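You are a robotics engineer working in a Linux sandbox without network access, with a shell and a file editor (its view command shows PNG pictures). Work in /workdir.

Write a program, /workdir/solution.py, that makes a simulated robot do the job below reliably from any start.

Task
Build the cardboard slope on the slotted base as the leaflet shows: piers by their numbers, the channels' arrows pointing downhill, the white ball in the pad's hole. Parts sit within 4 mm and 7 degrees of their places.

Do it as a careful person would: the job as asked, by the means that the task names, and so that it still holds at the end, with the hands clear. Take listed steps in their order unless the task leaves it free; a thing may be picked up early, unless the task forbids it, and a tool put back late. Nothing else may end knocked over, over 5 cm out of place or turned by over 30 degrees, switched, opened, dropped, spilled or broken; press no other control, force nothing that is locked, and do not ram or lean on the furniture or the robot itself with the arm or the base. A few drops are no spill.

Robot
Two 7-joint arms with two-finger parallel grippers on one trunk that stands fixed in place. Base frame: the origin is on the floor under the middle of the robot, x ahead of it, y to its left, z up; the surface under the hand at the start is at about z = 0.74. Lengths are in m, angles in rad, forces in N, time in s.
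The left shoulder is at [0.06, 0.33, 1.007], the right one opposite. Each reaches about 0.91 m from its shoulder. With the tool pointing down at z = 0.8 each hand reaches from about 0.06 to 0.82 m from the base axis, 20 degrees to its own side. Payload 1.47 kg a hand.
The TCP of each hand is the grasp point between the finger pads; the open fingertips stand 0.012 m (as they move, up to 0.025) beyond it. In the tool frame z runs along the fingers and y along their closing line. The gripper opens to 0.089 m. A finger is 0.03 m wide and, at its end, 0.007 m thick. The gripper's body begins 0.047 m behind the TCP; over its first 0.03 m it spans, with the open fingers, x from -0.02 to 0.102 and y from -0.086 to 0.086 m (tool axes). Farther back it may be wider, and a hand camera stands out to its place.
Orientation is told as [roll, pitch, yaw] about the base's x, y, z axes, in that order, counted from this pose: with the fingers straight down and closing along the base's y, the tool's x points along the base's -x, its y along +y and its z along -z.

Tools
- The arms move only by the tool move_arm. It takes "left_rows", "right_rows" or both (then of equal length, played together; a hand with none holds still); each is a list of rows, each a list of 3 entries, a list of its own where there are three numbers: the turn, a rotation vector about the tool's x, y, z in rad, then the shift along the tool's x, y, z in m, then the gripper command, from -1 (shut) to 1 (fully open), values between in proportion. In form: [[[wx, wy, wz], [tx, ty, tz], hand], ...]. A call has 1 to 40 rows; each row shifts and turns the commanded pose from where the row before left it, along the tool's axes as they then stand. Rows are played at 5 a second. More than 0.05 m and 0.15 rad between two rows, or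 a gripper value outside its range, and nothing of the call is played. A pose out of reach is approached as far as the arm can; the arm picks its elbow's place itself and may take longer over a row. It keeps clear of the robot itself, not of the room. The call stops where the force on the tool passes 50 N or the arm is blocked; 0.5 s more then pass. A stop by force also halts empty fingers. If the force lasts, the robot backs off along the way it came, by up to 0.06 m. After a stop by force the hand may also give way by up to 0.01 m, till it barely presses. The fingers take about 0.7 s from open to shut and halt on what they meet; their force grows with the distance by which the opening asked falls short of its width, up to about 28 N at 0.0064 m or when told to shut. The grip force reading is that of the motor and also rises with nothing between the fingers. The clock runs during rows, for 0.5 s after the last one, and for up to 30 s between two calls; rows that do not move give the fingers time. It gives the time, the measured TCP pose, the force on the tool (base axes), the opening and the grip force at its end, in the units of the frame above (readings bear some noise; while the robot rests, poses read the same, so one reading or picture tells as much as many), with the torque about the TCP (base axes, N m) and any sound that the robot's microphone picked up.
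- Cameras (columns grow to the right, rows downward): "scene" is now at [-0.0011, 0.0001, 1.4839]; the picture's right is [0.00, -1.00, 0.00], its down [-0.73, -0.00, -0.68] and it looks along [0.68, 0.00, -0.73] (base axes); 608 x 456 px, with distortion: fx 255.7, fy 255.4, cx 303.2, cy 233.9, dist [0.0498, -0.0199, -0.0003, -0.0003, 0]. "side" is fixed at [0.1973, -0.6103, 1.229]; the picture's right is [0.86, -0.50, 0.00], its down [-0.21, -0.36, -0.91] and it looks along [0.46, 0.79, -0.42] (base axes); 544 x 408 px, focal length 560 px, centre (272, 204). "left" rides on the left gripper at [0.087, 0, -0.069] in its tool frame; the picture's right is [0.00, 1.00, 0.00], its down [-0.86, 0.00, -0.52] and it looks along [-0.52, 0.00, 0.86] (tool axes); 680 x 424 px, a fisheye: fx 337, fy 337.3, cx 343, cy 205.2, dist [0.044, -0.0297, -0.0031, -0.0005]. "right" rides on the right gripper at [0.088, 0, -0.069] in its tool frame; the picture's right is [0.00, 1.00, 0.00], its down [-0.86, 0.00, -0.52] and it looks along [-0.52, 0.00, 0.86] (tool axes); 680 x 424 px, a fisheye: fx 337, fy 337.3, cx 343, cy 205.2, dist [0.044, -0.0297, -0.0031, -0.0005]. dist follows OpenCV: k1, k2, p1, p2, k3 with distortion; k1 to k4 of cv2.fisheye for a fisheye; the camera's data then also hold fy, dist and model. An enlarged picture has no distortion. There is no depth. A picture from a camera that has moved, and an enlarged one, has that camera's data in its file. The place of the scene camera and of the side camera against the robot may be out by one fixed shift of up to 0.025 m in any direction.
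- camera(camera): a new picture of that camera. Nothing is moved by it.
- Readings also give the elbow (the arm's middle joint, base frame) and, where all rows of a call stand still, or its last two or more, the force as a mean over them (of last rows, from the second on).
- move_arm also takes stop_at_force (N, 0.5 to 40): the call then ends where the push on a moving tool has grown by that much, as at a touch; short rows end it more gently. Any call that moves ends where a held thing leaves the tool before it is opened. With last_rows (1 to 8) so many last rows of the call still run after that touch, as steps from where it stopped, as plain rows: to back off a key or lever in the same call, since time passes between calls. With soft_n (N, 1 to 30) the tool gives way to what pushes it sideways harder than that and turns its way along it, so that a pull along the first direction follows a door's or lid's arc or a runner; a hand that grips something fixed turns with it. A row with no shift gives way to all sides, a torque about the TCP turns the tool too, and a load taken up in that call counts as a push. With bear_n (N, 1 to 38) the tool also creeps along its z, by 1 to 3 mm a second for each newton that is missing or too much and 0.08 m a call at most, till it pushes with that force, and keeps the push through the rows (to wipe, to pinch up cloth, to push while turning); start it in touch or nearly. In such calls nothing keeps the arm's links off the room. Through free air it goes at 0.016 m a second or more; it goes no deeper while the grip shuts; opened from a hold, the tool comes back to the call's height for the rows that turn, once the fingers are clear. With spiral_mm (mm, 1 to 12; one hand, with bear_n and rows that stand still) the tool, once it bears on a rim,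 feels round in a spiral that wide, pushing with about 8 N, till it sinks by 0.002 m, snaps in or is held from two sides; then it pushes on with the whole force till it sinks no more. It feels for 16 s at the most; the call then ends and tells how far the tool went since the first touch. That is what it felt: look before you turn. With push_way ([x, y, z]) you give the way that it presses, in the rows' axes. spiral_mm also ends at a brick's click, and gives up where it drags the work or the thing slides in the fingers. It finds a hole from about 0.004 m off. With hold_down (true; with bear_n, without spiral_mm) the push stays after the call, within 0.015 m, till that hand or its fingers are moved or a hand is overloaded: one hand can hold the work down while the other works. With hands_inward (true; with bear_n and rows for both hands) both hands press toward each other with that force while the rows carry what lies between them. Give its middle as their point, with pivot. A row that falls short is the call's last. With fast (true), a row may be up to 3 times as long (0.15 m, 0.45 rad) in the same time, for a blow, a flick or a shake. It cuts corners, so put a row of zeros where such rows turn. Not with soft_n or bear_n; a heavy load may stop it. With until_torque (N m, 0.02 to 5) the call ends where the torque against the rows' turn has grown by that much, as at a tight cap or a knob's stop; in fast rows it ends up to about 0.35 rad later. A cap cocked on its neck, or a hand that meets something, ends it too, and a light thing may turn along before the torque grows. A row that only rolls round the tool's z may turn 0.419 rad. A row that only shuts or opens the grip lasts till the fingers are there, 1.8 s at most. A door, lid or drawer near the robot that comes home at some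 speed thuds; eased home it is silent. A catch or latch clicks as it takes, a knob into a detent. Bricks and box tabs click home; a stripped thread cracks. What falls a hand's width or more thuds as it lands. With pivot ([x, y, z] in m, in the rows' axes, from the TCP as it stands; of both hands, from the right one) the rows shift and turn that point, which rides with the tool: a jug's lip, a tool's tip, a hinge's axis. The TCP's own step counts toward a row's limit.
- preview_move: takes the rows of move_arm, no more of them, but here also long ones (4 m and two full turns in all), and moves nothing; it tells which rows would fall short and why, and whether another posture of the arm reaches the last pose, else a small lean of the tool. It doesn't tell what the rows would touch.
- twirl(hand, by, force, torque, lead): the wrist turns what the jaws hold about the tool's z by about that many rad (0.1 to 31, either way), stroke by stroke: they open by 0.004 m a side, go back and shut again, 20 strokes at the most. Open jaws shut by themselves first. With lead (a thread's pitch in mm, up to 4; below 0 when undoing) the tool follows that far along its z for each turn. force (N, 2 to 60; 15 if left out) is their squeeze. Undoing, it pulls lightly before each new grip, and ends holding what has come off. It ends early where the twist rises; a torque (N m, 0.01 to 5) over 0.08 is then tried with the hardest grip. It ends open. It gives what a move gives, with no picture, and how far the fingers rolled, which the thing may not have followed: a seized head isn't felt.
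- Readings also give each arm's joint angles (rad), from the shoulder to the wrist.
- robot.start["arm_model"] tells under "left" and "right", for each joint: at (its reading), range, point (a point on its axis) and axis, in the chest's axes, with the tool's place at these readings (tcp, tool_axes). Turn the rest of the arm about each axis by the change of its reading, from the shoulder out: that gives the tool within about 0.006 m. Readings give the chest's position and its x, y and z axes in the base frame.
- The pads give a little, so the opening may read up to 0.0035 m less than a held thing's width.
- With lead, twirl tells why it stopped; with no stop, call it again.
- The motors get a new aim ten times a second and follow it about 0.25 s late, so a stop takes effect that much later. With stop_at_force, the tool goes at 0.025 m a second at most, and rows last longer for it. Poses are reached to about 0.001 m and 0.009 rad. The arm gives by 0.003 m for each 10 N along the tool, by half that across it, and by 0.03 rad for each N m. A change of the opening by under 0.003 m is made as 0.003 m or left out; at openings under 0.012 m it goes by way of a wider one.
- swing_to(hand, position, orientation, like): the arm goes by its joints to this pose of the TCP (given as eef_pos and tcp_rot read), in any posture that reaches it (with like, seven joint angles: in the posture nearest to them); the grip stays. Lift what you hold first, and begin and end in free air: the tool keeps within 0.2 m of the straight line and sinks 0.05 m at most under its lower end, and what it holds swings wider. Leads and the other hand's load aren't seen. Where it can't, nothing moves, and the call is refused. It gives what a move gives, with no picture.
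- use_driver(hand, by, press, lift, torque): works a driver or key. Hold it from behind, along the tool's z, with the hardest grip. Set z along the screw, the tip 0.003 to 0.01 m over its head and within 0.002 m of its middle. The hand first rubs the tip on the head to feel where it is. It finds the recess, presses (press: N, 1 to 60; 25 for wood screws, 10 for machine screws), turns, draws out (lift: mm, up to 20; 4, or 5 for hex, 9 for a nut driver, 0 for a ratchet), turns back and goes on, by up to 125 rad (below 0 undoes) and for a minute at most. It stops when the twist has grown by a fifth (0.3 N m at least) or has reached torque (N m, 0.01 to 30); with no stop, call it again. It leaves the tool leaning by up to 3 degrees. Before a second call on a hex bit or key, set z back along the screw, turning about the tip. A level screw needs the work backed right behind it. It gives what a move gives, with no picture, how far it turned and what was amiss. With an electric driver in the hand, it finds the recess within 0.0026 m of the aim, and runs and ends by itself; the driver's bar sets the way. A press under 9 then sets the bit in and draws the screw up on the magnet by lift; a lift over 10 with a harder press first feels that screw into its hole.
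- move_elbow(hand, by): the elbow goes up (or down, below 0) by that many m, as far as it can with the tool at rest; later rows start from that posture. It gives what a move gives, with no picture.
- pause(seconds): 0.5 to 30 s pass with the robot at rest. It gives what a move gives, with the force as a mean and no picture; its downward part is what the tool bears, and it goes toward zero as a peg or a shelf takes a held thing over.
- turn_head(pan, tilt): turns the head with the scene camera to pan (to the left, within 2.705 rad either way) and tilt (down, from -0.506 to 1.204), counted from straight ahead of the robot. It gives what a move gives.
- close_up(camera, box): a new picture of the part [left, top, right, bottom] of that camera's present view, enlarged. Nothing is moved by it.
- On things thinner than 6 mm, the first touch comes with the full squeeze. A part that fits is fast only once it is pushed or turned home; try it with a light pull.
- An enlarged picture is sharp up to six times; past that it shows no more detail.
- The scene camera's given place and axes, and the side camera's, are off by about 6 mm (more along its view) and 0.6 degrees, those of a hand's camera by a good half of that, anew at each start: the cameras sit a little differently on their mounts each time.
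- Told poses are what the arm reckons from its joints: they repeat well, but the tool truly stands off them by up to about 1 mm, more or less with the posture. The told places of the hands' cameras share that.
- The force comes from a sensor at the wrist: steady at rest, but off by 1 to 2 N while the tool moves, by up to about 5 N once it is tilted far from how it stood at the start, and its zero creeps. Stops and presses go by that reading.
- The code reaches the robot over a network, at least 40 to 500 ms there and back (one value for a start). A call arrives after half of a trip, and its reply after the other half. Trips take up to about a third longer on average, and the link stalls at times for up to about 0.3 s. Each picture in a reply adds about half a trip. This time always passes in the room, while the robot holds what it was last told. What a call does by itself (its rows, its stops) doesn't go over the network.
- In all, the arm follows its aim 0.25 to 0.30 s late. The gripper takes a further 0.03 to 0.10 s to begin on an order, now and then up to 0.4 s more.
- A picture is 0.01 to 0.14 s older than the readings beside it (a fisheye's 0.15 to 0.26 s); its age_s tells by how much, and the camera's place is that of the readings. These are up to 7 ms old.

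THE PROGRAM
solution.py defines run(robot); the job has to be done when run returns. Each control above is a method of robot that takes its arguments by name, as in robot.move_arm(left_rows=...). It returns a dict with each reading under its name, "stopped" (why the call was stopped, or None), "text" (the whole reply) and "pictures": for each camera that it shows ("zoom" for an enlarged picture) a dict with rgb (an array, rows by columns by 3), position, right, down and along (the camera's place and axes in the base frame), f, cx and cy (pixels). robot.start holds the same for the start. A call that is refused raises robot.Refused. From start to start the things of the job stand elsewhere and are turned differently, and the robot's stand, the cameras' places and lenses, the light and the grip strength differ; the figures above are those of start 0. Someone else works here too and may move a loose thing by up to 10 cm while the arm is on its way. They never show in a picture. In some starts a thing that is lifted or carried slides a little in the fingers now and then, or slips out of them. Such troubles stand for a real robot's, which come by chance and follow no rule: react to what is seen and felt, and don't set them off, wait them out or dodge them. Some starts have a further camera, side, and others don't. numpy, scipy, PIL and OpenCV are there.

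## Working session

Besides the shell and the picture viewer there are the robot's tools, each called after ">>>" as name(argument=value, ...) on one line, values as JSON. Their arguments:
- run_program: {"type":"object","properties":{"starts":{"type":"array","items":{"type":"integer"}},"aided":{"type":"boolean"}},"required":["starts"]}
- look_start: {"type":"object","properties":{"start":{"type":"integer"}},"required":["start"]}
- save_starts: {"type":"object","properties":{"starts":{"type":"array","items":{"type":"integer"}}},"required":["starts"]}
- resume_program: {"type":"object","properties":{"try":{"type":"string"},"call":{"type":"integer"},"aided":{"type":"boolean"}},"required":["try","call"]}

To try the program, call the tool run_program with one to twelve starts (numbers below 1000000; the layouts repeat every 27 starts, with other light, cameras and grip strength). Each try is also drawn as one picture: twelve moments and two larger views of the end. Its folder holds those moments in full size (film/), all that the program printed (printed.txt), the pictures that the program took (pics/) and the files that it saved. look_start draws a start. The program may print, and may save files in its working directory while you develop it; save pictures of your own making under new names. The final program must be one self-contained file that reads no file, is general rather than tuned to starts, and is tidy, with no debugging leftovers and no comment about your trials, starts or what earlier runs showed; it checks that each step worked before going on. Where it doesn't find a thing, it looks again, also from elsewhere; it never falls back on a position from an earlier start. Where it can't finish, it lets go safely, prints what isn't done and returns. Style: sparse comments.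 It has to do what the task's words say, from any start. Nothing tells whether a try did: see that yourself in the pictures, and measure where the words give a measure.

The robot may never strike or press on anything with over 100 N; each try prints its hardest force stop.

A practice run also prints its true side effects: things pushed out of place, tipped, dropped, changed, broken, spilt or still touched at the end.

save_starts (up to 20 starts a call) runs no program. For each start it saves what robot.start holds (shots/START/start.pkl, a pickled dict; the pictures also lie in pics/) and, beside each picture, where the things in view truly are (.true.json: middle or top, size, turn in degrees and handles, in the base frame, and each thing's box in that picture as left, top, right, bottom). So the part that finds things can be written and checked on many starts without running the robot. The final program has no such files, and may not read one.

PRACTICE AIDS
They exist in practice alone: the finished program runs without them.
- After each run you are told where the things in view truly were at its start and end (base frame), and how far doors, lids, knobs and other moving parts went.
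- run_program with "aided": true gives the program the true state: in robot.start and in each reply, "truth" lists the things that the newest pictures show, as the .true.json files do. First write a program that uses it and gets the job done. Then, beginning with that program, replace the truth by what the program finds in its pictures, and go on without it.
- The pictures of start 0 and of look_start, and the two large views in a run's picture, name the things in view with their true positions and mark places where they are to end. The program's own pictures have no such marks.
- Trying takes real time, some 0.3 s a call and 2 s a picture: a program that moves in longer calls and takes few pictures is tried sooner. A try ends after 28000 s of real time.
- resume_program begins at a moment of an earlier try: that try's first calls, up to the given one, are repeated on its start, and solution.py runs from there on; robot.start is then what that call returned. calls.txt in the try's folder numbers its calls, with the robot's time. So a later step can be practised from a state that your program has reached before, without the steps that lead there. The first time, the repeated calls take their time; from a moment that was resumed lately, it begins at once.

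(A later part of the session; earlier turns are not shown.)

```bash
cd /workdir; cat src/e_arm.py src/f_plan.py src/g_scene.py
```

```text
class Setback(Exception):
    """A step didn't work out, so the part is tried again."""


class Stuck(Exception):
    """The job can't be finished."""


def attitude(yaw, lean=(0, 0)):
    """Tool axes: fingers down, turned by yaw, then leant by a level rotation vector."""
    return rot((*lean, 0)) @ rot(UP * yaw) @ POINTING_DOWN


def yaw_and_lean(axes):
    lean = unit(np.cross(-UP, axes[:, 2])) * np.arccos(np.clip(-axes[2, 2], -1, 1))
    return yaw_of(rot(-lean) @ axes @ POINTING_DOWN), lean[:2]


SHOULDERS = {"left": np.array([0.06, 0.33, 1.007]), "right": np.array([0.06, -0.33, 1.007])}
WIDEST = 0.089
LONGEST_STRETCH = 0.628


def azimuth(hand, point):
    return np.arctan2(point[1] - SHOULDERS[hand][1], point[0] - SHOULDERS[hand][0])


def arm_line(hand, frames):
    """The way from the shoulder to the tool's axis at the wrist, along the tool's x, y and z."""
    x, y, z = np.einsum("...ji,...j->i...", frames[..., :3, :3], frames[..., :3, 3] - SHOULDERS[hand])
    return x, y, z - 0.247


def stretch(hand, frames):
    """How far the wrist joint is from the shoulder."""
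    x, y, z = arm_line(hand, frames)
    return np.hypot(np.hypot(x, y) - 0.076, z)


def wrist_turn(hand, frames):
    """How far the wrist is turned from the middle of its range, with the elbow up; it rises with the tool's yaw."""
    x, y, _ = arm_line(hand, frames)
    return np.arctan2(y, x)


def path(hand, start, goal, shift, turn):
    """Poses from start to goal, in steps of at most shift and turn, the way round that the wrist can go."""
    (yaw, lean), (goal_yaw, goal_lean) = yaw_and_lean(start[:3, :3]), yaw_and_lean(goal[:3, :3])
    swing = (goal_yaw - yaw + np.pi) % (2 * np.pi) - np.pi
    side = 1 if hand == "left" else -1
    turns = [(side * wrist_turn(hand, frame) + np.pi + 0.3) % (2 * np.pi) for frame in (start, goal)]
    swing += 2 * np.pi * np.round((side * (turns[1] - turns[0]) - swing) / (2 * np.pi))
    way = goal[:3, 3] - start[:3, 3]
    count = int(np.ceil(max(np.linalg.norm(way) / shift, (abs(swing) + np.linalg.norm(goal_lean - lean)) / turn, 1)))
    return [pose(start[:3, 3] + t * way, attitude(yaw + t * swing, lean + t * (goal_lean - lean)))
            for t in np.arange(1, count + 1) / count]


def within_reach(hand, frame):
    """The pose, drawn toward the shoulder if the arm would be at full stretch."""
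    excess = max(stretch(hand, frame) - LONGEST_STRETCH - 0.006, 0)
    return shifted(frame, 1.05 * excess * unit((SHOULDERS[hand] + 0.247 * frame[:3, 2] - frame[:3, 3]) * (1, 1, 0)))


def nearest_on(frames, point):
    """The pose along a line of poses that is nearest to the point, and the row that it lies in."""
    poses = [nudged(a, t * difference(a, b)) for a, b in zip(frames, frames[1:]) for t in np.linspace(0, 1, 11)]
    index = np.argmin([np.linalg.norm(frame[:3, 3] - point) for frame in poses])
    return poses[index], index // 11


class Arm:
    """One arm with its gripper and camera. The frame is where its tool is, the aim where it was told to be."""

    def __init__(self, rig, hand):
        self.rig, self.hand = rig, hand
        self.side = 1 if hand == "left" else -1
        self.aim, self.opening, self.part = self.frame, WIDEST, None
        self.lens = Lens()
        self.sight = View(rig.readings["pictures"][hand], self.lens)
        self.mount = inverse(self.frame) @ self.sight.told

    def reading(self, name):
        return np.array(self.rig.readings[f"{self.hand}_{name}"])

    @property
    def frame(self):
        axes = Rotation.from_euler("xyz", self.reading("tcp_rot")).as_matrix() @ POINTING_DOWN
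        return pose(self.reading("eef_pos"), axes)

    @property
    def width(self):
        return float(self.reading("grip_width"))

    @property
    def grips_something(self):
        return self.width > self.opening + 1.2 * MM and self.reading("grasp_force") > 3

    def load(self):
        """The gripper and what it holds, each as a pose in the tool's axes with its boxes."""
        held = [(self.part.own, self.part.shape.boxes)] if self.part else []
        return [(np.eye(4), gripper_boxes(max(self.width, self.opening)))] + held

    def rows(self, frames):
        grip = float(np.clip(2 * self.opening / WIDEST - 1, -1, 1))
        steps = [difference(a, b) for a, b in zip(frames, frames[1:])]
        return [[step[3:].tolist(), step[:3].tolist(), grip] for step in steps]

    def move(self, *goals, shift=0.03, turn=0.13, **options):
        """Goes through the goals; returns why it was stopped on the way, or None."""
        route = [self.aim]
        for goal in goals:
            route += path(self.hand, route[-1], goal, shift, turn)
        for first in range(0, len(route) - 1, 40):
            frames = [self.aim] + route[first + 1:first + 41]
            stopped = self.rig.call("move_arm", **{self.hand + "_rows": self.rows(frames)}, **options)["stopped"]
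            reached, row = nearest_on(frames, self.frame[:3, 3])
            self.aim = reached if stopped else frames[-1]
            miss = np.abs(difference(self.aim, self.frame))
            if np.any(miss > play(2.5, 1.5)) or "bear_n" in options or "measured one" in (stopped or ""):
                self.aim = self.frame
            if self.part and not self.grips_something:
                part, self.part = self.part, None
                part.put(part.at(frames[max(row - 4, 0)] @ part.own), known=False)
                raise Setback(f"the {part.name} slipped from the fingers")
            if stopped:
                return stopped
            if np.any(miss > play(15, 5)) and "bear_n" not in options:
                raise Setback(f"the {self.hand} arm fell short")
        return None

    def go(self, *goals, **options):
        stopped = self.move(*goals, **options)
        if stopped:
            raise Setback(f"the {self.hand} arm was stopped: {stopped}")

    def step(self, by, **options):
        return self.move(shifted(self.aim, by), **options)

    def settle(self, goal, point):
        """Corrects the aim, in free air, till that point of the tool is where the goal has it."""
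        if np.abs(difference(self.frame, goal)[3:]).max() > 0.6 * DEG:
            self.move(goal @ inverse(self.frame) @ self.aim, shift=0.01)
        for _ in range(3):
            miss = (carry(goal, point) - carry(self.frame, point)) / MM
            if np.all(np.abs(miss) < (0.65, 0.65, 1.5)):
                break
            self.step(np.round(miss - 0.1 * np.sign(miss)) * MM, shift=0.01)

    def grip(self, opening):
        self.opening = max(opening, 0)
        self.move(self.aim)

    def release(self, spot, known=True):
        self.part.put(spot, known)
        self.part = None
        self.grip(self.width + 6 * MM)

    def swing(self, frame, last_joint):
        """Goes by its joints to the pose, with the elbow up; if that is refused, it goes there in a line."""
        like = [float(angle) for angle in (-self.side * azimuth(self.hand, frame[:3, 3]), 0.2, 0, 1.7, 0, 1.3, last_joint)]
        angles = Rotation.from_matrix(frame[:3, :3] @ POINTING_DOWN).as_euler("xyz")
        try:
            self.rig.call("swing_to", hand=self.hand, position=frame[:3, 3].tolist(), orientation=angles.tolist(), like=like)
            self.aim = self.frame
        except Setback:
            log("NOTE swing refused")  #DBG
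            self.go(frame)

    def look(self, point=None, radius=None):
        """The camera's whole picture, or an enlarged one of so much about a point."""
        if radius is None:
            reply = self.rig.robot.camera(camera=self.hand)
        else:
            self.sight.told = self.frame @ self.mount
            half = np.clip(self.sight.focal[0] * np.arctan2(radius, np.linalg.norm(point - self.sight.eye)), 55, 200)
            middle = np.clip(self.sight.project(point), half, self.sight.size - half)
            frame = [int(edge) for edge in np.r_[middle - half, middle + half]]
            reply = self.rig.robot.close_up(camera=self.hand, box=frame)
        picture = reply["pictures"][self.hand if radius is None else "zoom"]
        view = View(picture, self.lens, [(arm.frame, gripper_boxes(arm.width)) for arm in self.rig.arms])
        keep_view(self.hand, picture, view, reply)  #DBG
        return view


class Rig:
    def __init__(self, robot):
        self.robot, self.readings = robot, robot.start
        self.arms = [Arm(self, hand) for hand in HANDS]

    def call(self, control, **arguments):
        try:
            self.readings = getattr(self.robot, control)(**arguments)
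        except self.robot.Refused as refusal:
            raise Setback(f"{control} was refused: {refusal}") from refusal
        log_call(self, control, arguments)  #DBG
        return self.readings


# A grip's tool is its pose in the part's axes.
Grip = collections.namedtuple("Grip", "cost tool width opening")
Plan = collections.namedtuple("Plan", "cost hand grip goal")


def leaning(yaw, pitch, roll=0):
    """Tool axes that lean by pitch about the closing line, and by roll across it (degrees)."""
    return attitude(yaw * DEG) @ rot((0, pitch * DEG, 0)) @ rot((roll * DEG, 0, 0))


def pinch(cost, point, angles, beyond, width, margin):
    """The grip whose fingertips end so far beyond the point; lengths in mm."""
    tool = pose(np.array(point) * MM, leaning(*angles)) @ pose(UP * (beyond * MM - fingertip(width * MM)))
    return Grip(cost, tool, width * MM, (width + 2 * margin) * MM)


def dip(pitch, roll=0, width=0):
    """How far the lowest corner of the leaning fingertips lies under their middle, in mm."""
    return 13.5 * np.sin(abs(pitch) * DEG) + (width / 2 + 9) * np.sin(abs(roll) * DEG)


def card_grips(card):
    """By the faces over the top or a side; and, for a card that has fallen over, by the sides."""
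    top = card.boxes[0, 1, 2] / MM
    for yaw, pitch, depth in itertools.product((90, -90), signed(0, 10, 20, 28, 35, 45), (30, 24, 18, 13)):
        yield pinch(abs(pitch) / 8 + (30 - depth) / 6, (0, 0, top - depth / 2), (yaw, pitch), depth / 2, 6, 7)
    for yaw, pitch, z in itertools.product((90, -90), signed(35, 45, 55, 70, 90, 110, 130), (top - 10, top / 2)):
        yield pinch(9 + abs(pitch) / 20, (0, -15 * np.sign(leaning(yaw, pitch)[1, 2]), z), (yaw, pitch), 8, 6, 6)
    for yaw, pitch, z in itertools.product((0, 180), range(-170, 190, 10), (top - 10, top / 2, 12)):
        yield pinch(16, (0, 0, z), (yaw, pitch), 8, 52, 5)
        if 35 < abs(pitch) < 145:
            over = -np.sign(leaning(yaw, pitch)[0, 2]) * (dip(abs(pitch) - 90) - 2)
            for extra, margin in ((0, 5), (2, 2.5)):
                yield pinch(18 + extra, (over, 0, z), (yaw, pitch), 0, 52, margin)


def channel_grips(channel):
    """Across both walls, also with the hand rolled away from what stands beside it; or by one wall."""
    for yaw, pitch, along in itertools.product((0, 180), signed(0, 8, 16, 24), signed(0, 15, 30, 50)):
        cost = abs(pitch) / 5 + (along / 22) ** 2
        for extra, low, margin in ((0, 5, 6), (1, 5, 3), (2, 9.5, 3), (4, 9.5, 1.5)):
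            yield pinch(cost + extra, (along, 0, max(low, 3 + dip(pitch))), (yaw, pitch), 0, 30, margin)
        for roll in signed(10, 18):
            yield pinch(cost + 20 + abs(roll) / 4, (along, 0, 2 + dip(pitch, roll, 33)), (yaw, pitch, roll), 0, 31.5, 4)
        for side in (-1, 1):
            yield pinch(cost + 30, (along, 13.5 * side, 11 + dip(pitch)), (yaw, pitch), 0, 3, 4)


def pad_grips(pad):
    for yaw, pitch, (extra, margin) in itertools.product(range(0, 360, 90), signed(0, 10, 20), ((0, 6), (1, 3))):
        yield pinch(abs(pitch) / 3 + extra, (0, 0, 7 + dip(pitch)), (yaw, pitch), 0, 50, margin)
        yield pinch(abs(pitch) / 3 + extra + 20, (0, 0, 3 + dip(pitch * 1.5)), (yaw, pitch * 1.5), 0, 50, margin)


def ball_grips(ball):
    """With a leaning hand, the ball sits toward the fingertips' lower corner."""
    for yaw, pitch, (extra, beyond, margin) in itertools.product(range(0, 360, 10), signed(0, 12, 22, 32, 42, 52, 60),
                                                                 ((0, 5, 7), (1.5, 5, 3), (8, 3, 2.5))):
        excess = dip(pitch) + beyond * np.cos(pitch * DEG) - (BALL_RADIUS - 1.5)
        aside = excess / np.sin(pitch * DEG) if excess > 0 else 0
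        point = leaning(yaw, pitch)[:, 0] * aside
        yield pinch(abs(pitch) / 8 + abs(aside) / 5 + extra, point, (yaw, pitch), beyond, 2 * BALL_RADIUS, margin)


@functools.lru_cache(maxsize=None)
def grips(shape):
    """The grips on a shape that leave it clear of the knuckles."""
    maker = {CHANNEL: channel_grips, PAD: pad_grips, BALL: ball_grips}.get(shape, card_grips)
    return [grip for grip in maker(shape) if shape is BALL
            or box_distance(carry(inverse(grip.tool), shape.points[::3]), gripper_boxes(grip.width + 2 * MM)).min() > -MM]


def seat(name):
    """Where a part belongs, in the base's axes."""
    if name in SLOTS:
        return pose((SLOTS[name] * MM, 0, SLOT_FLOOR * MM))
    if name == "pad":
        return pose((PAD_AT * MM, 0, DECK * MM))
    if name == "ball":
        return pose((PAD_AT * MM, 0, (DECK + 16 + 6.9) * MM))
    high, low = (np.array([SLOTS[pier] + 3, 0, SLOT_FLOOR + HEIGHTS[pier] - NOTCH]) * MM for pier in PIERS_UNDER[name])
    slope = rot((0, np.arctan2(high[2] - low[2], low[0] - high[0]), 0))
    return pose((high + low) / 2, slope) @ pose((-2.5 * MM, 0, -6 * MM))


def like_turns(shape, holds):
    """For each hold, the turns that the part may have at its goal; a ball's leave the tool nearly upright."""
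    if shape is not BALL:
        return np.repeat(shape.turns[:, None], len(holds), 1)
    backs = np.array([pose(axes=hold[:3, :3].T) for hold in holds])
    return np.array([pose(axes=leaning(yaw, pitch)) @ backs for pitch in signed(0, 10) for yaw in (0, 180)])


def posture_cost(hand, frames):
    """Grows as the arm nears the end of its reach or of its wrist's turn, and as the tool leans."""
    length, spare, upright = stretch(hand, frames), np.pi - np.abs(wrist_turn(hand, frames)), -frames[..., 2, 2]
    wrist = frames[..., :3, 3] - 0.247 * frames[..., :3, 2]
    barred = (length > LONGEST_STRETCH) | (length < 0.27) | (spare < 0.32) | (upright < 0.49) | (wrist[..., 1] > 0.45)
    cost = (np.maximum(length - 0.595, 0) / 0.012) ** 2 + 3 * np.maximum(0.7 - spare, 0) + 4 * (1 - upright)
    return np.where(barred, np.inf, cost)


class Obstacles:
    """Things and clutter as clouds of points, to tell how near a gripper or a part comes to them."""

    def __init__(self, things, clutter):
        clouds = [carry(thing.frame, thing.shape.points) for thing in things]
        clouds.append(np.concatenate([clutter * (1, 1, 0) + UP * (TABLE + z * MM) for z in (4, 12, 20)]))
        self.owners = np.repeat(np.arange(len(clouds)), [len(cloud) for cloud in clouds])
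        self.points = np.concatenate(clouds).astype(np.float32)
        self.count, self.known = len(clouds), {}

    def gaps(self, frame, boxes, far=0.03):
        """The distances, up to far, from the boxes at this frame to each obstacle, and last to the table."""
        local = carry(inverse(frame).astype(np.float32), self.points)
        near = ((local > boxes[:, 0].min(0) - far) & (local < boxes[:, 1].max(0) + far)).all(1)
        gaps = np.full(self.count, far)
        np.minimum.at(gaps, self.owners[near], box_distance(local[near], boxes.astype(np.float32)))
        return np.r_[gaps, lowest(frame, boxes) - TABLE]

    def crowding(self, frame, opening):
        """The cost of having the gripper there. It may brush what is beside it only as a last resort."""
        key = (*np.round(frame, 4).flat, opening)
            gaps = self.gaps(frame, gripper_boxes(opening), 0.008) / MM
            costs = np.maximum(6 - gaps, 0) ** 2 / 8 + (gaps < 0.6) * (60 - 10 * gaps)
            self.known[key] = np.inf if gaps.min() < -4 or gaps[-1] < 0.6 else costs[:-1].sum()


def best_plan(part, goals, obstacles, failed=(), limit=np.inf):
    """The cheapest hand and grip that take the part to one of the goals, which come with costs of their own."""
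    choice, spots = grips(part.shape), list(goals)
    holds = np.array([grip.tool for grip in choice])
    starts, turns = part.frame @ holds, like_turns(part.shape, holds)
    ends = np.array([spot.frame @ turns @ holds for spot in spots]).reshape(-1, *turns.shape)
    costs = np.array([posture_cost(hand, starts) + posture_cost(hand, ends)
                      + 0.2 * np.abs(wrist_turn(hand, ends) - wrist_turn(hand, starts)) for hand in HANDS])
    costs += np.array([grip.cost for grip in choice]) + np.array(list(goals.values()))[:, None, None]
    for hand, tool in failed:
        costs[HANDS.index(hand)] += 25 * (np.abs(starts - tool).max((1, 2)) < 0.12)
    best, at_start = Plan(limit, None, None, None), {}
    for h, s, t, g in zip(*np.unravel_index(costs.argsort(None), costs.shape)):
        cost, grip = costs[h, s, t, g], choice[g]
        if cost >= best.cost:
            break
        if g not in at_start:
            at_start[g] = obstacles.crowding(starts[g], grip.opening)
        if cost + at_start[g] < best.cost:
            cost += at_start[g] + obstacles.crowding(ends[s, t, g], grip.width + 6 * MM)
            if cost < best.cost:
                best = Plan(cost, HANDS[h], grip, spots[s].at(spots[s].own @ turns[t, g], spots[s].carrier))
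    return best if best.hand else None


ORDER = ("pier 1", "pier 2", "pier 3", "pier 4", "pad", "backstop", "lower channel", "upper channel", "ball")
SHAPES = {"base": BASE, "holder": HOLDER, "leaflet 1": LEAFLET, "leaflet 2": LEAFLET, "pad": PAD,
          "lower channel": CHANNEL, "upper channel": CHANNEL, "ball": BALL, **CARDS}
# By shape: the yaws and the area to search, and the fit that a wide picture has to give.
SEARCHES = {BASE: ((-130, -49, 1.5), np.array([(0.42, -0.25), (0.78, 0.3)]), 0.6),
            LEAFLET: ((-110, -69, 1.5), np.array([(0.65, -0.8), (1.0, 0.3)]), 0.55),
            HOLDER: ((-180, 0, 3), BENCH, 0.45), PAD: ((0, 90, 6), BENCH, 0.33), CHANNEL: ((0, 180, 3), BENCH, 0.3)}


class Scene:
    """What is known of the table: the things by name, and the clutter that is none of them."""

    def __init__(self):
        self.things = {name: Thing(name, shape, flat(*BENCH.mean(0))) for name, shape in SHAPES.items()}
        self.clutter = np.zeros((0, 3))

    def __getitem__(self, name):
        return self.things[name]

    def others(self, *things):
        return [thing for thing in self.things.values()
                if thing not in things and thing.known and getattr(thing.carrier, "known", True)]

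    def riders(self, carrier):
        return [thing for thing in self.things.values() if thing.known and thing.carrier is carrier]

    def obstacles(self, *things):
        return Obstacles(self.others(*things), self.clutter)

    def seat(self, part):
        return part.at(seat(part.name), self["base"])

    def slots(self, part):
        return [part.at(slot, self["holder"]) for slot in HOLDER_SLOTS if part.name in CARDS and self["holder"].known]

    def in_place(self, part):
        return part.known and part.carrier is self["base"]

    def seek(self, thing, view):
        """Poses for the thing, upright on the table, but for those where its twin is known to be."""
        others = self.others(thing)
        if thing.shape is BALL:
            return [ball for ball in search_ball(view, others) if ball.fit > 0.43]
        if thing.shape not in SEARCHES:
            return []
        yaws, area, needed = SEARCHES[thing.shape]
        twins = [other for other in others if other.shape is thing.shape]
        return [found for found in search(view, thing, yaws, area, others) if found.fit > needed
                and all(twin.distance(found.middle) > 0.005 for twin in twins)
                and all(np.linalg.norm(twin.middle - found.middle) > 0.3 for twin in twins if twin.shape is LEAFLET)]

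    def rest(self, part):
        """Takes a part that was found nearly in a slot, in its seat or flat on the table to be just there."""
        for spot in [self.seat(part)] + self.slots(part):
            if part.is_at(spot):
                part.put(spot)
                return
        axes, middle = part.frame[:3, :3], part.middle
        upright = np.abs(axes[2]).argmax()
        tilt = np.cross(axes[:, upright] * np.sign(axes[2, upright]), UP)
        height = TABLE + (part.shape.high - part.shape.middle)[upright]
        if np.linalg.norm(tilt) < 4 * DEG and middle[2] < height + 3 * MM:
            part.frame = pose((*middle[:2], height), rot(tilt) @ axes) @ pose(-part.shape.middle)

    def clearings(self, part, obstacles):
        """Poses for the part on the table beside the base, those with the most room first."""
        lying = pose(axes=rot((0, 90 * DEG * (part.name in CARDS), 0))) @ pose(-part.shape.middle)
        lying = shifted(lying, -UP * lowest(lying, part.shape.boxes))
        places = carry(self["base"].frame, list(itertools.product((-0.2, -0.1, 0, 0.1, 0.2), (-0.11, 0.11), (0,))))
        frames = [flat(x, y, yaw * DEG) @ lying for x, y, _ in places for yaw in range(0, 360, 45)]
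        rooms = [obstacles.gaps(frame, part.shape.boxes, 0.05)[:-1].min() - 0.02 * abs(frame[1, 3]) for frame in frames]
        return [part.at(frames[k]) for k in np.argsort(rooms)[::-1][:32] if rooms[k] > 0.008]

    def plan(self, part, failed):
        """The next transfer of a part: to its seat, or to a spot from which it is easier to take there."""
        obstacles, seated = self.obstacles(part), {self.seat(part): 0}
        direct = best_plan(part, seated, obstacles, failed)
        if direct and direct.cost < 36:
            return direct
        free = [slot for slot in self.slots(part) if obstacles.gaps(shifted(slot.frame, UP * 0.02), part.shape.boxes).min() > 0.004]
        onward = {spot: best_plan(spot, seated, obstacles, limit=36) for spot in free + self.clearings(part, obstacles)}
        stages = {spot: 15 + plan.cost for spot, plan in onward.items() if plan}
        staged = stages and best_plan(part, stages, obstacles, failed, direct.cost if direct else np.inf)
        return staged or direct

    def name_channels(self):
        """Swaps the two loose channels if each is then handier for its place."""
        pair = self["lower channel"], self["upper channel"]

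        def cost(channel, part):
            plan = best_plan(channel, {self.seat(part): 0}, self.obstacles(channel, *pair[:part is pair[1]], part))
            return plan.cost if plan else 100

        if sum(map(cost, pair[::-1], pair)) < sum(map(cost, pair, pair)):
            pair[0].own, pair[1].own = pair[1].own, pair[0].own
```

```bash
cd /workdir; cat tools/f.sh; ls runs | tail -20
```

```text
f () 
{ 
    awk -v a="$2" -v b="$3" '{ if (match($0,/^    #[0-9]+/)) n=substr($1,2)+0; if (n>=a && n<=b) print }' runs/$1/log.txt | grep -v " view " | sed 's/  */ /g' | cut -c1-${4:-170}
}
018_start26
018_start4
019_start1
019_start10
019_start11
019_start12
019_start13
019_start2
019_start3
019_start5
019_start6
019_start7
019_start8
019_start9
020_start24
021_start24
022_start14
022_start2
022_start6
022_start9
```

```bash
cd /workdir; source tools/f.sh; f 022_start6 290 385 210
```

```text
 #290 571s r [448.9 -33.9 790.4] y89.8 l[-50.2 0.2] w52.2/19 F[ 0.6 0.6 -0.3] e-0.12 J[ 1. 0.9 -0.2 1.4 -0.4 1.6 2.6] 
 #291 573s r [448.9 -33.4 767.1] y89.8 l[-50.2 0.2] w52.2/19 F[0.4 0.9 0.1] e-0.11 J[ 1. 0.9 -0.2 1.4 -0.4 1.5 2.6] {'stop_at_force': 4} stopped in row 10 (right hand): the force on the tool change
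 #292 574s r [448.8 -33.5 767. ] y90.0 l[-50.2 0.1] w58.1/0 F[ 0.4 0.8 -0.5] e-0.11 J[ 1. 0.9 -0.2 1.4 -0.4 1.5 2.6] 
== backstop right cost 20.5 grip [-23.7 0. 64.3] [180. 50. 180.] open 62 to base [ 558.1 -154.7 746. ] [ 0. 0. -90.1]
 #293 576s l [ 550. 310.5 1049.6] y-89.9 l[-14.7 -0. ] w88.8/0 F[ 0.6 0.8 -1.3] e0.34 J[-0.1 0. 0. 1.8 0.3 1.4 1.4] 
 #294 578s r [449. -33.8 891.2] y89.8 l[-50.1 0.2] w58.1/0 F[ 0.3 0.8 -0.3] e-0.14 J[ 1. 0.7 -0.2 1.4 -0.4 1.7 2.5] 
 #295 586s r [ 449.9 -103.3 891.4] y-90.5 l[39.9 -0.1] w62.2/0 F[ 0.7 -0.2 -0.7] e-0.32 J[ 0.4 -0. -0.1 2.4 1. 0.8 -2. ] 
 confirm backstop 1.0 [-1.2 0.5 1. ] [ 0.5 -0.1 -0. ] vs truth [-0.5 -1.2 1.3]
 #297 591s r [ 448.5 -105.8 779.3] y-91.0 l[39.9 -0.3] w62.2/0 F[ 1.1 0.1 -0.5] e-0.28 J[ 0.4 0.3 -0.1 2.4 1.3 0.7 -2.4] {'stop_at_force': 6} 
 confirm backstop 0.99 [-0.3 0.7 -0. ] [ 0. -0.1 -0. ] vs truth [ 0.2 -1.1 1.6]
 #299 592s r [ 448.5 -104.1 779.1] y-91.0 l[39.8 -0.3] w62.2/0 F[ 1.1 0. -0.6] e-0.28 J[ 0.4 0.3 -0.1 2.4 1.3 0.7 -2.4] 
 #300 594s r [ 448.7 -104.5 767.9] y-91.0 l[39.8 -0.3] w62.2/0 F[ 0.9 0.3 -0.7] e-0.28 J[ 0.4 0.3 -0.1 2.4 1.3 0.7 -2.4] {'stop_at_force': 5} 
 at grip [-0.5 -0.2 0.3] [0.1 0. 0.5] 
 #301 595s r [ 448.9 -104. 768.4] y-91.0 l[39.6 -0.3] w47.4/0 F[ 0.8 -0.2 -0.7] e-0.28 J[ 0.4 0.3 -0.1 2.4 1.3 0.7 -2.4] 
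 #302 596s r [ 448.9 -104. 768.3] y-91.0 l[39.6 -0.3] w62.2/0 F[ 0.8 -0.2 -0.6] e-0.28 J[ 0.4 0.3 -0.1 2.4 1.3 0.7 -2.4] 
SETBACK backstop the fingers missed the backstop
FIND backstop [449. -70. 745.]
 #303 598s r [ 448.8 -104. 891.5] y-91.2 l[39.6 -0.5] w62.2/0 F[ 0.6 -0.1 -0.9] e-0.32 J[ 0.4 -0. -0.1 2.4 1. 0.8 -2. ] 
 #304 602s r [ 442. -99.4 1080. ] y10.8 l[-0.3 -5. ] w88.8/0 F[ 0.8 0.3 -0.6] e-0.33 J[ 0.5 -0.2 0.1 1.9 -0. 1.3 -2.8] 
 #306 604s r [441.4 -68.6 969.7] y-1.7 l[-0.5 0.3] w88.8/0 F[ 1.1 0.2 -0.3] e-0.30 J[ 0.5 -0. 0.1 2. -0. 1.1 -2.5] 
 #308 607s r [451.6 -10.1 969.7] y-90.4 l[-0.2 0.4] w88.8/0 F[ 0.4 0.3 -0.1] e-0.28 J[ 0.6 0.1 0.1 1.9 -0. 1.1 -0.9] 
 #310 613s r [ 450.5 -130.4 969.7] y89.5 l[-0.1 0.3] w88.8/0 F[ 0.4 0.7 -0.4] e-0.32 J[ 0.4 -0.1 0. 2.1 0. 1.1 2. ] 
 fallen backstop 0.99 [451.7 -35.7 743.8] [170.1 89.6 78.9] vs truth [-0.9 0.3 0.6] {'centre': [0.452, -0.066, 0.743], 'yaw': -91.0, 'tilt': 90, 'foot_top_z': [0.74, 0.746]}
== backstop right cost 20.5 grip [-23.7 0. 64.3] [180. -50. -0.] open 62 to base [ 558.5 -155.3 746. ] [ 0. 0. -90.3]
 #312 616s r [ 450.9 -130.6 969.8] y89.7 l[-0.2 0.3] w88.8/0 F[ 0.1 0.5 -0.3] e-0.32 J[ 0.4 -0.1 0. 2.1 0. 1.1 2. ] 
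 #313 618s r [ 452. -100.4 892.2] y88.3 l[39.7 -1.1] w62.2/0 F[ 0.6 -0.1 -0.7] e-0.32 J[ 0.4 -0. -0.1 2.4 1. 0.8 1.1] 
 confirm backstop 0.95 [-0.5 -0.4 2.6] [ 0.2 -0.1 -0. ] vs truth [-1.4 -2.2 0.5]
 #315 623s r [ 450.9 -104.5 778.3] y88.2 l[39.8 -0.6] w62.2/0 F[ 0.8 0.1 -0.6] e-0.28 J[ 0.5 0.3 -0.2 2.4 1.3 0.7 0.8] {'stop_at_force': 6} 
 confirm backstop 0.99 [ 0.4 0.4 -0.6] [ 0. 0.1 -0. ] vs truth [-1.1 -1.6 0. ]
 #317 624s r [ 450. -101.5 778.5] y88.1 l[39.8 -0.7] w62.2/0 F[ 0.7 0. -0.7] e-0.27 J[ 0.5 0.3 -0.2 2.4 1.4 0.7 0.8] 
 #318 626s r [ 449.7 -101.5 766.8] y88.1 l[39.8 -0.7] w62.2/0 F[ 0.2 -0.4 -0.4] e-0.27 J[ 0.5 0.3 -0.2 2.4 1.4 0.7 0.7] {'stop_at_force': 5} 
 at grip [-0.4 0.4 0.2] [-0.2 0.2 0.5] 
 #319 628s r [ 449.6 -101.9 767.2] y88.2 l[39.8 -0.8] w47.4/0 F[ 0.1 -0.1 0.2] e-0.27 J[ 0.5 0.3 -0.2 2.4 1.4 0.7 0.7] stopped in row 1 (right hand): the held thing left the tool;
 TEXT stopped in row 1 (right hand): the held thing left the tool; the commanded pose is now the measured one
 #320 628s r [ 449.6 -101.9 767.1] y88.2 l[39.8 -0.8] w62.2/0 F[ 0.7 -0.1 -0.8] e-0.27 J[ 0.5 0.3 -0.2 2.4 1.4 0.7 0.7] 
SETBACK backstop the fingers missed the backstop
FIND backstop [451. -68. 743.]
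 #321 630s r [ 449.1 -102.3 891.7] y88.2 l[39.7 -0.8] w62.2/0 F[ 0.5 0.3 -0.5] e-0.32 J[ 0.5 -0. -0.2 2.4 1. 0.8 1.1] 
 #322 639s r [ 440.9 -100.8 1062.4] y-14.6 l[ 3.4 -4.6] w88.8/0 F[ 0.7 0.1 -0.6] e-0.35 J[ 0.8 -0.2 -0.3 2. -0.1 1.2 -2.3] 
 #323 640s r [ 439.9 -100.8 1079.5] y11.1 l[-0.1 -5. ] w88.8/0 F[ 0.5 0.1 -0.6] e-0.34 J[ 0.9 -0.2 -0.3 1.9 -0.1 1.3 -2.7] 
 #325 642s r [439.4 -66.7 969.9] y-1.3 l[-0.1 0. ] w88.8/0 F[ 0.9 0.2 -0.4] e-0.31 J[ 0.9 -0. -0.3 2.1 -0. 1.1 -2.5] 
 #327 645s r [451.2 -7.7 970.3] y-90.3 l[ 0.3 -0. ] w88.8/0 F[ 0.5 0.1 -0.6] e-0.27 J[ 0.9 0.1 -0.2 1.9 0. 1.1 -0.9] 
 #329 651s r [ 450.7 -128.3 969.9] y90.0 l[ 0.2 -0.1] w88.8/0 F[ 0.6 0.3 -0.1] e-0.33 J[ 0.9 -0.1 -0.4 2.1 -0. 1.1 2.1] 
 fallen backstop 0.98 [456.8 -32. 743.7] [-173.7 89.7 87.2] vs truth [-1. 0.4 0.6] {'centre': [0.453, -0.062, 0.743], 'yaw': -99.0, 'tilt': 90, 'foot_top_z': [0.74, 0.746]}
== backstop right cost 20.4 grip [-23.7 0. 64.3] [180. 50. 180.] open 62 to base [ 558.5 -155.3 746. ] [ 0. 0. -90.3]
 #331 654s r [ 450.8 -128.2 969.9] y90.0 l[ 0.2 -0.1] w88.8/0 F[ 0.7 0.2 -0.4] e-0.33 J[ 0.9 -0.1 -0.4 2.1 -0. 1.1 2.1] 
 #332 661s r [446.7 -95.6 885.9] y-99.3 l[39.5 -6.5] w62.2/0 F[ 0.9 -0.4 -0.5] e-0.36 J[ 1.5 -0.2 -1.1 2.5 1. 0.5 -1.9] 
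 confirm backstop 1.0 [-1.4 -0.1 1.1] [-0.1 -0.1 -0. ] vs truth [-1.2 -0.7 1.4]
 #334 666s r [447.2 -96.4 779.3] y-99.4 l[39.4 -6.4] w62.2/0 F[ 0.7 -0.5 -0.7] e-0.20 J[ 1.3 0.4 -1. 2.4 1.7 0.9 -2.4] {'stop_at_force': 6} 
 confirm backstop 1.0 [-0. 0.3 0.2] [-0.1 -0. -0. ] vs truth [-0.9 -0.9 1.5]
 #336 667s r [446.7 -96.6 767.9] y-99.5 l[39.5 -6.5] w62.2/0 F[ 0.6 0.1 -0.6] e-0.19 J[ 1.3 0.5 -1. 2.4 1.7 0.9 -2.4] {'stop_at_force': 5} 
 at grip [-0.2 -0.2 0.3] [-0.3 0.2 0.5] 
 #337 668s r [446.7 -95.8 768.2] y-99.5 l[39.3 -6.5] w47.4/0 F[ 0.8 -0.4 -0.6] e-0.19 J[ 1.3 0.5 -1. 2.4 1.7 0.9 -2.4] stopped in row 1 (right hand): the held thing left the tool;
 TEXT stopped in row 1 (right hand): the held thing left the tool; the commanded pose is now the measured one
 #338 670s r [446.7 -95.8 768.2] y-99.5 l[39.3 -6.5] w62.2/0 F[ 0.8 -0.3 -0.7] e-0.19 J[ 1.3 0.5 -1. 2.4 1.7 0.9 -2.4] 
SETBACK backstop the fingers missed the backstop
FIND backstop [452. -63. 744.]
 #339 671s r [446. -95.4 891.8] y-99.5 l[39.3 -6.5] w62.2/0 F[ 0.5 0.1 -0.8] e-0.37 J[ 1.5 -0.2 -1.1 2.5 0.9 0.5 -1.8] 
 #340 676s r [ 439.7 -100.2 1080.3] y11.0 l[-0.1 -5.1] w88.8/0 F[ 0.6 0.1 -0.7] e-0.37 J[ 1.3 -0.2 -0.7 1.9 -0.2 1.3 -2.6] 
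 #342 678s r [440. -62.6 969.9] y-0.9 l[0.1 0.3] w88.8/0 F[ 0.7 0.4 -0.1] e-0.30 J[ 1.3 -0. -0.7 2. -0. 1.1 -2.5] 
 #344 681s r [451.7 -3.5 969.9] y-90.3 l[0. 0.2] w88.8/0 F[ 0.5 0. -0.6] e-0.25 J[ 1.4 0.2 -0.8 1.9 0.1 1.1 -1. ] 
 #346 686s r [ 452. -122.9 969.5] y89.9 l[ 0.2 -0.1] w88.8/0 F[ 1. -0.1 -0.6] e-0.34 J[ 1.4 -0.1 -0.9 2.1 -0.1 1.1 2.2] 
 fallen backstop 0.99 [457.1 -29.3 743.7] [162.7 89.6 68.8] vs truth [-0.9 0.8 0.5] {'centre': [0.456, -0.06, 0.743], 'yaw': -94.0, 'tilt': 90, 'foot_top_z': [0.74, 0.746]}
== backstop right cost 20.5 grip [-22.6 0. 67. ] [180. 40. 180.] open 62 to base [ 558.5 -155.3 746. ] [ 0. 0. -90.3]
 #348 689s r [ 452.1 -123. 969.5] y90.0 l[0.1 0. ] w88.8/0 F[ 0.9 -0.1 -0.6] e-0.34 J[ 1.4 -0.1 -0.9 2.1 -0.1 1.1 2.1] 
 #349 696s r [451.9 -96.3 886.5] y-93.9 l[50.1 -3.4] w62.2/0 F[ 0.6 -1. -0.9] e-0.58 J[ 1.8 -1.2 -1.7 2.5 -0.8 0.4 -0.8] 
 confirm backstop 0.96 [-1.1 -0.8 0.9] [-0.2 -0.1 -0. ] vs truth [-1.6 -0.1 1.1]
 #351 701s r [452.7 -98.2 778. ] y-93.6 l[49.6 -3. ] w62.2/0 F[ 0.9 -0.5 -0.8] e-0.57 J[ 2. -1.2 -2. 2.5 -0.9 0.3 -0.9] {'stop_at_force': 6} 
 confirm backstop 0.96 [0.2 0.9 0.7] [-0. -0.1 -0. ] vs truth [-0.7 -0.8 0.9]
 #353 703s r [451.9 -98. 767.2] y-93.6 l[49.6 -3. ] w62.2/0 F[ 0.6 -0.5 -1. ] e-0.57 J[ 2. -1.3 -2. 2.4 -1. 0.2 -0.9] {'stop_at_force': 5} 
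 at grip [ 0.2 -1. -0.6] [ 0.1 -0.1 -0. ] 
 #354 704s r [451.9 -98. 767.1] y-93.6 l[49.6 -3. ] w46.6/0 F[ 0.8 -0.6 -0.9] e-0.57 J[ 2. -1.3 -2. 2.4 -1. 0.2 -0.9] 
 #355 706s r [451.9 -98. 767.1] y-93.6 l[49.6 -3. ] w61.4/0 F[ 0.7 -0.7 -1. ] e-0.57 J[ 2. -1.3 -2. 2.4 -1. 0.2 -0.9] 
SETBACK backstop the fingers missed the backstop
FIND backstop [455. -61. 744.]
 #356 707s r [452. -98.8 891.5] y-93.6 l[49.5 -3.1] w61.4/0 F[ 0.9 -0.5 -0.9] e-0.58 J[ 1.8 -1.2 -1.6 2.5 -0.8 0.5 -0.8] 
 #357 712s r [ 440.2 -101. 1080.6] y11.4 l[ 0. -5.1] w88.8/0 F[ 0.8 0.2 -0.5] e-0.46 J[ 2.2 -0.8 -1.1 1.9 -0.8 1.7 -2.2] 
 #359 714s r [439.4 -61.1 970. ] y-0.6 l[ 0.1 -0.1] w88.8/0 F[ 0.5 0. -0.8] e-0.44 J[ 2.4 -0.8 -1.4 2. -0.8 1.4 -1.9] 
 #361 717s r [455.4 -1.9 970.4] y-90.3 l[-0.3 0.1] w88.8/0 F[ 0.9 0.3 -0.3] e-0.36 J[ 2.7 -0.5 -1.7 1.8 -0.5 1.3 -0.5] 
 #363 723s r [ 455.9 -121.5 969.6] y90.0 l[ 0.1 -0.1] w88.8/0 F[ 0.9 -0.1 -0.7] e-0.25 J[ 2.3 0.3 -1.9 2.1 0.3 1.1 1.8] 
 fallen backstop 0.99 [454. -25.3 743.9] [-119.8 89.6 145.8] vs truth [-0.3 0.8 0.8] {'centre': [0.452, -0.056, 0.743], 'yaw': -94.0, 'tilt': 90, 'foot_top_z': [0.74, 0.746]}
== backstop right cost 20.6 grip [-24. 0. 61.1] [180. -60. -0.] open 62 to base [ 558.5 -155.3 746. ] [ 0. 0. -90.3]
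 #365 726s r [ 455.8 -121.6 969.8] y90.1 l[ 0.1 -0.2] w88.8/0 F[ 0.9 0.1 -0.8] e-0.25 J[ 2.3 0.3 -1.9 2.1 0.3 1.1 1.8] 
 #366 728s r [449. -87.4 885.3] y86.0 l[30. -2.] w61.4/0 F[ 0.4 -0.6 -0.9] e-0.30 J[ 2.4 0.1 -2. 2.4 0.9 0.7 1.4] 
 confirm backstop 0.95 [-1.3 -1.2 1.1] [ 0. 0.1 -0.1] vs truth [-1.6 -0.2 1.2]
 #368 733s r [447.3 -89.5 778.9] y86.0 l[30. -1.9] w61.4/0 F[ 0.6 -0.7 -0.9] e-0.36 J[ 2.6 -0.4 -2.2 2.5 0.6 0.2 1.4] {'stop_at_force': 6} 
 confirm backstop 0.98 [1.8 1.1 1. ] [ 0.1 -0.1 -0. ] vs truth [-0.6 -1.3 -0.5]
 #370 734s r [449.4 -88.2 778.2] y86.0 l[30. -1.9] w61.4/0 F[ 0.6 0. -0.7] e-0.36 J[ 2.6 -0.4 -2.2 2.5 0.6 0.2 1.4] 
 #371 735s r [449.4 -88.3 766.7] y86.0 l[30. -1.9] w61.4/0 F[ 0.6 -0.3 -0.7] e-0.37 J[ 2.7 -0.5 -2.2 2.5 0.6 0.2 1.4] {'stop_at_force': 5} 
 at grip [-0.2 -0.3 -0.2] [-0.3 -0. -0.3] 
 #372 736s r [448.8 -88.6 767.3] y86.0 l[30. -2.] w51.1/18 F[ 0.3 -0.5 -0.1] e-0.37 J[ 2.7 -0.5 -2.2 2.5 0.6 0.2 1.4] 
 #373 738s r [448.9 -88.8 785.2] y86.0 l[30. -2.] w51.1/19 F[ 0.5 -0.4 -0.8] e-0.36 J[ 2.6 -0.4 -2.2 2.5 0.6 0.3 1.4] 
 #374 743s r [ 558.1 -133.3 835.8] y89.9 l[-59.8 -0. ] w51.1/18 F[ 0.5 0.5 -0.4] e-0.07 J[ 1.3 1.2 -1. 1.3 -0. 1.5 2. ] 
 inspect backstop base 0.86 [-2.3 0.3 -0.2] [0. 0. 0.] part 1.00 [ 2.8 -0.4 -2.9] [-0. -4.1 0.1] dev [ 5.1 -1.1 25.9] [ 0.1 -4. 0.3] vs truth [-0.2 0.9 -0.2]
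 #377 745s r [ 558.8 -132.9 828.1] y90.0 l[-56. 0.1] w51.1/18 F[ 0.4 0.5 -0.2] e-0.08 J[ 1.3 1.1 -1. 1.4 0. 1.5 2. ] {'stop_at_force': 5} 
 inspect backstop base 0.86 [-1.6 0.6 -0.3] [0. 0. 0.1] part 1.00 [0.2 0.4 0.1] [0.2 0.1 0. ] dev [ 2. -0.6 16.9] [ 0.1 -0.1 0.3] vs truth [-0.3 0.3 -0.4]
 #380 746s r [ 558.6 -131. 825.8] y90.0 l[-56.1 0.1] w51.1/18 F[ 0.6 0.9 -0.1] e-0.07 J[ 1.3 1.2 -0.9 1.3 0. 1.5 2. ] 
 #381 747s r [ 559.5 -130.8 825.8] y90.0 l[-56. 0.1] w51.1/18 F[ 0.1 0.5 -0.4] e-0.08 J[ 1.3 1.2 -0.9 1.3 0. 1.5 2. ] 
 ready [-0.1 0.2 14.6] [ 0.1 -0. 0.3]
 #382 752s r [ 559.6 -130.8 811.4] y90.0 l[-56.1 0.1] w51.1/18 F[0.4 0.5 0.6] e-0.07 J[ 1.3 1.2 -0.9 1.3 0. 1.5 2.1] {'stop_at_force': 4} stopped in row 19 (right hand): the force on the tool change
 down [-0. 0.3 0.2] [ 0.1 -0.2 0.3]
 #383 753s r [ 559.5 -130.8 811.4] y90.0 l[-55.6 0.1] w57.3/0 F[ 0.3 0.5 -0.4] e-0.07 J[ 1.3 1.2 -0.9 1.3 0. 1.5 2.1] 
 #384 754s r [ 559.4 -129.9 846.8] y90.0 l[-55.6 -0. ] w57.3/0 F[ 0.4 0.6 -0.3] e-0.08 J[ 1.3 1.1 -1. 1.3 -0. 1.5 2. ] 
```

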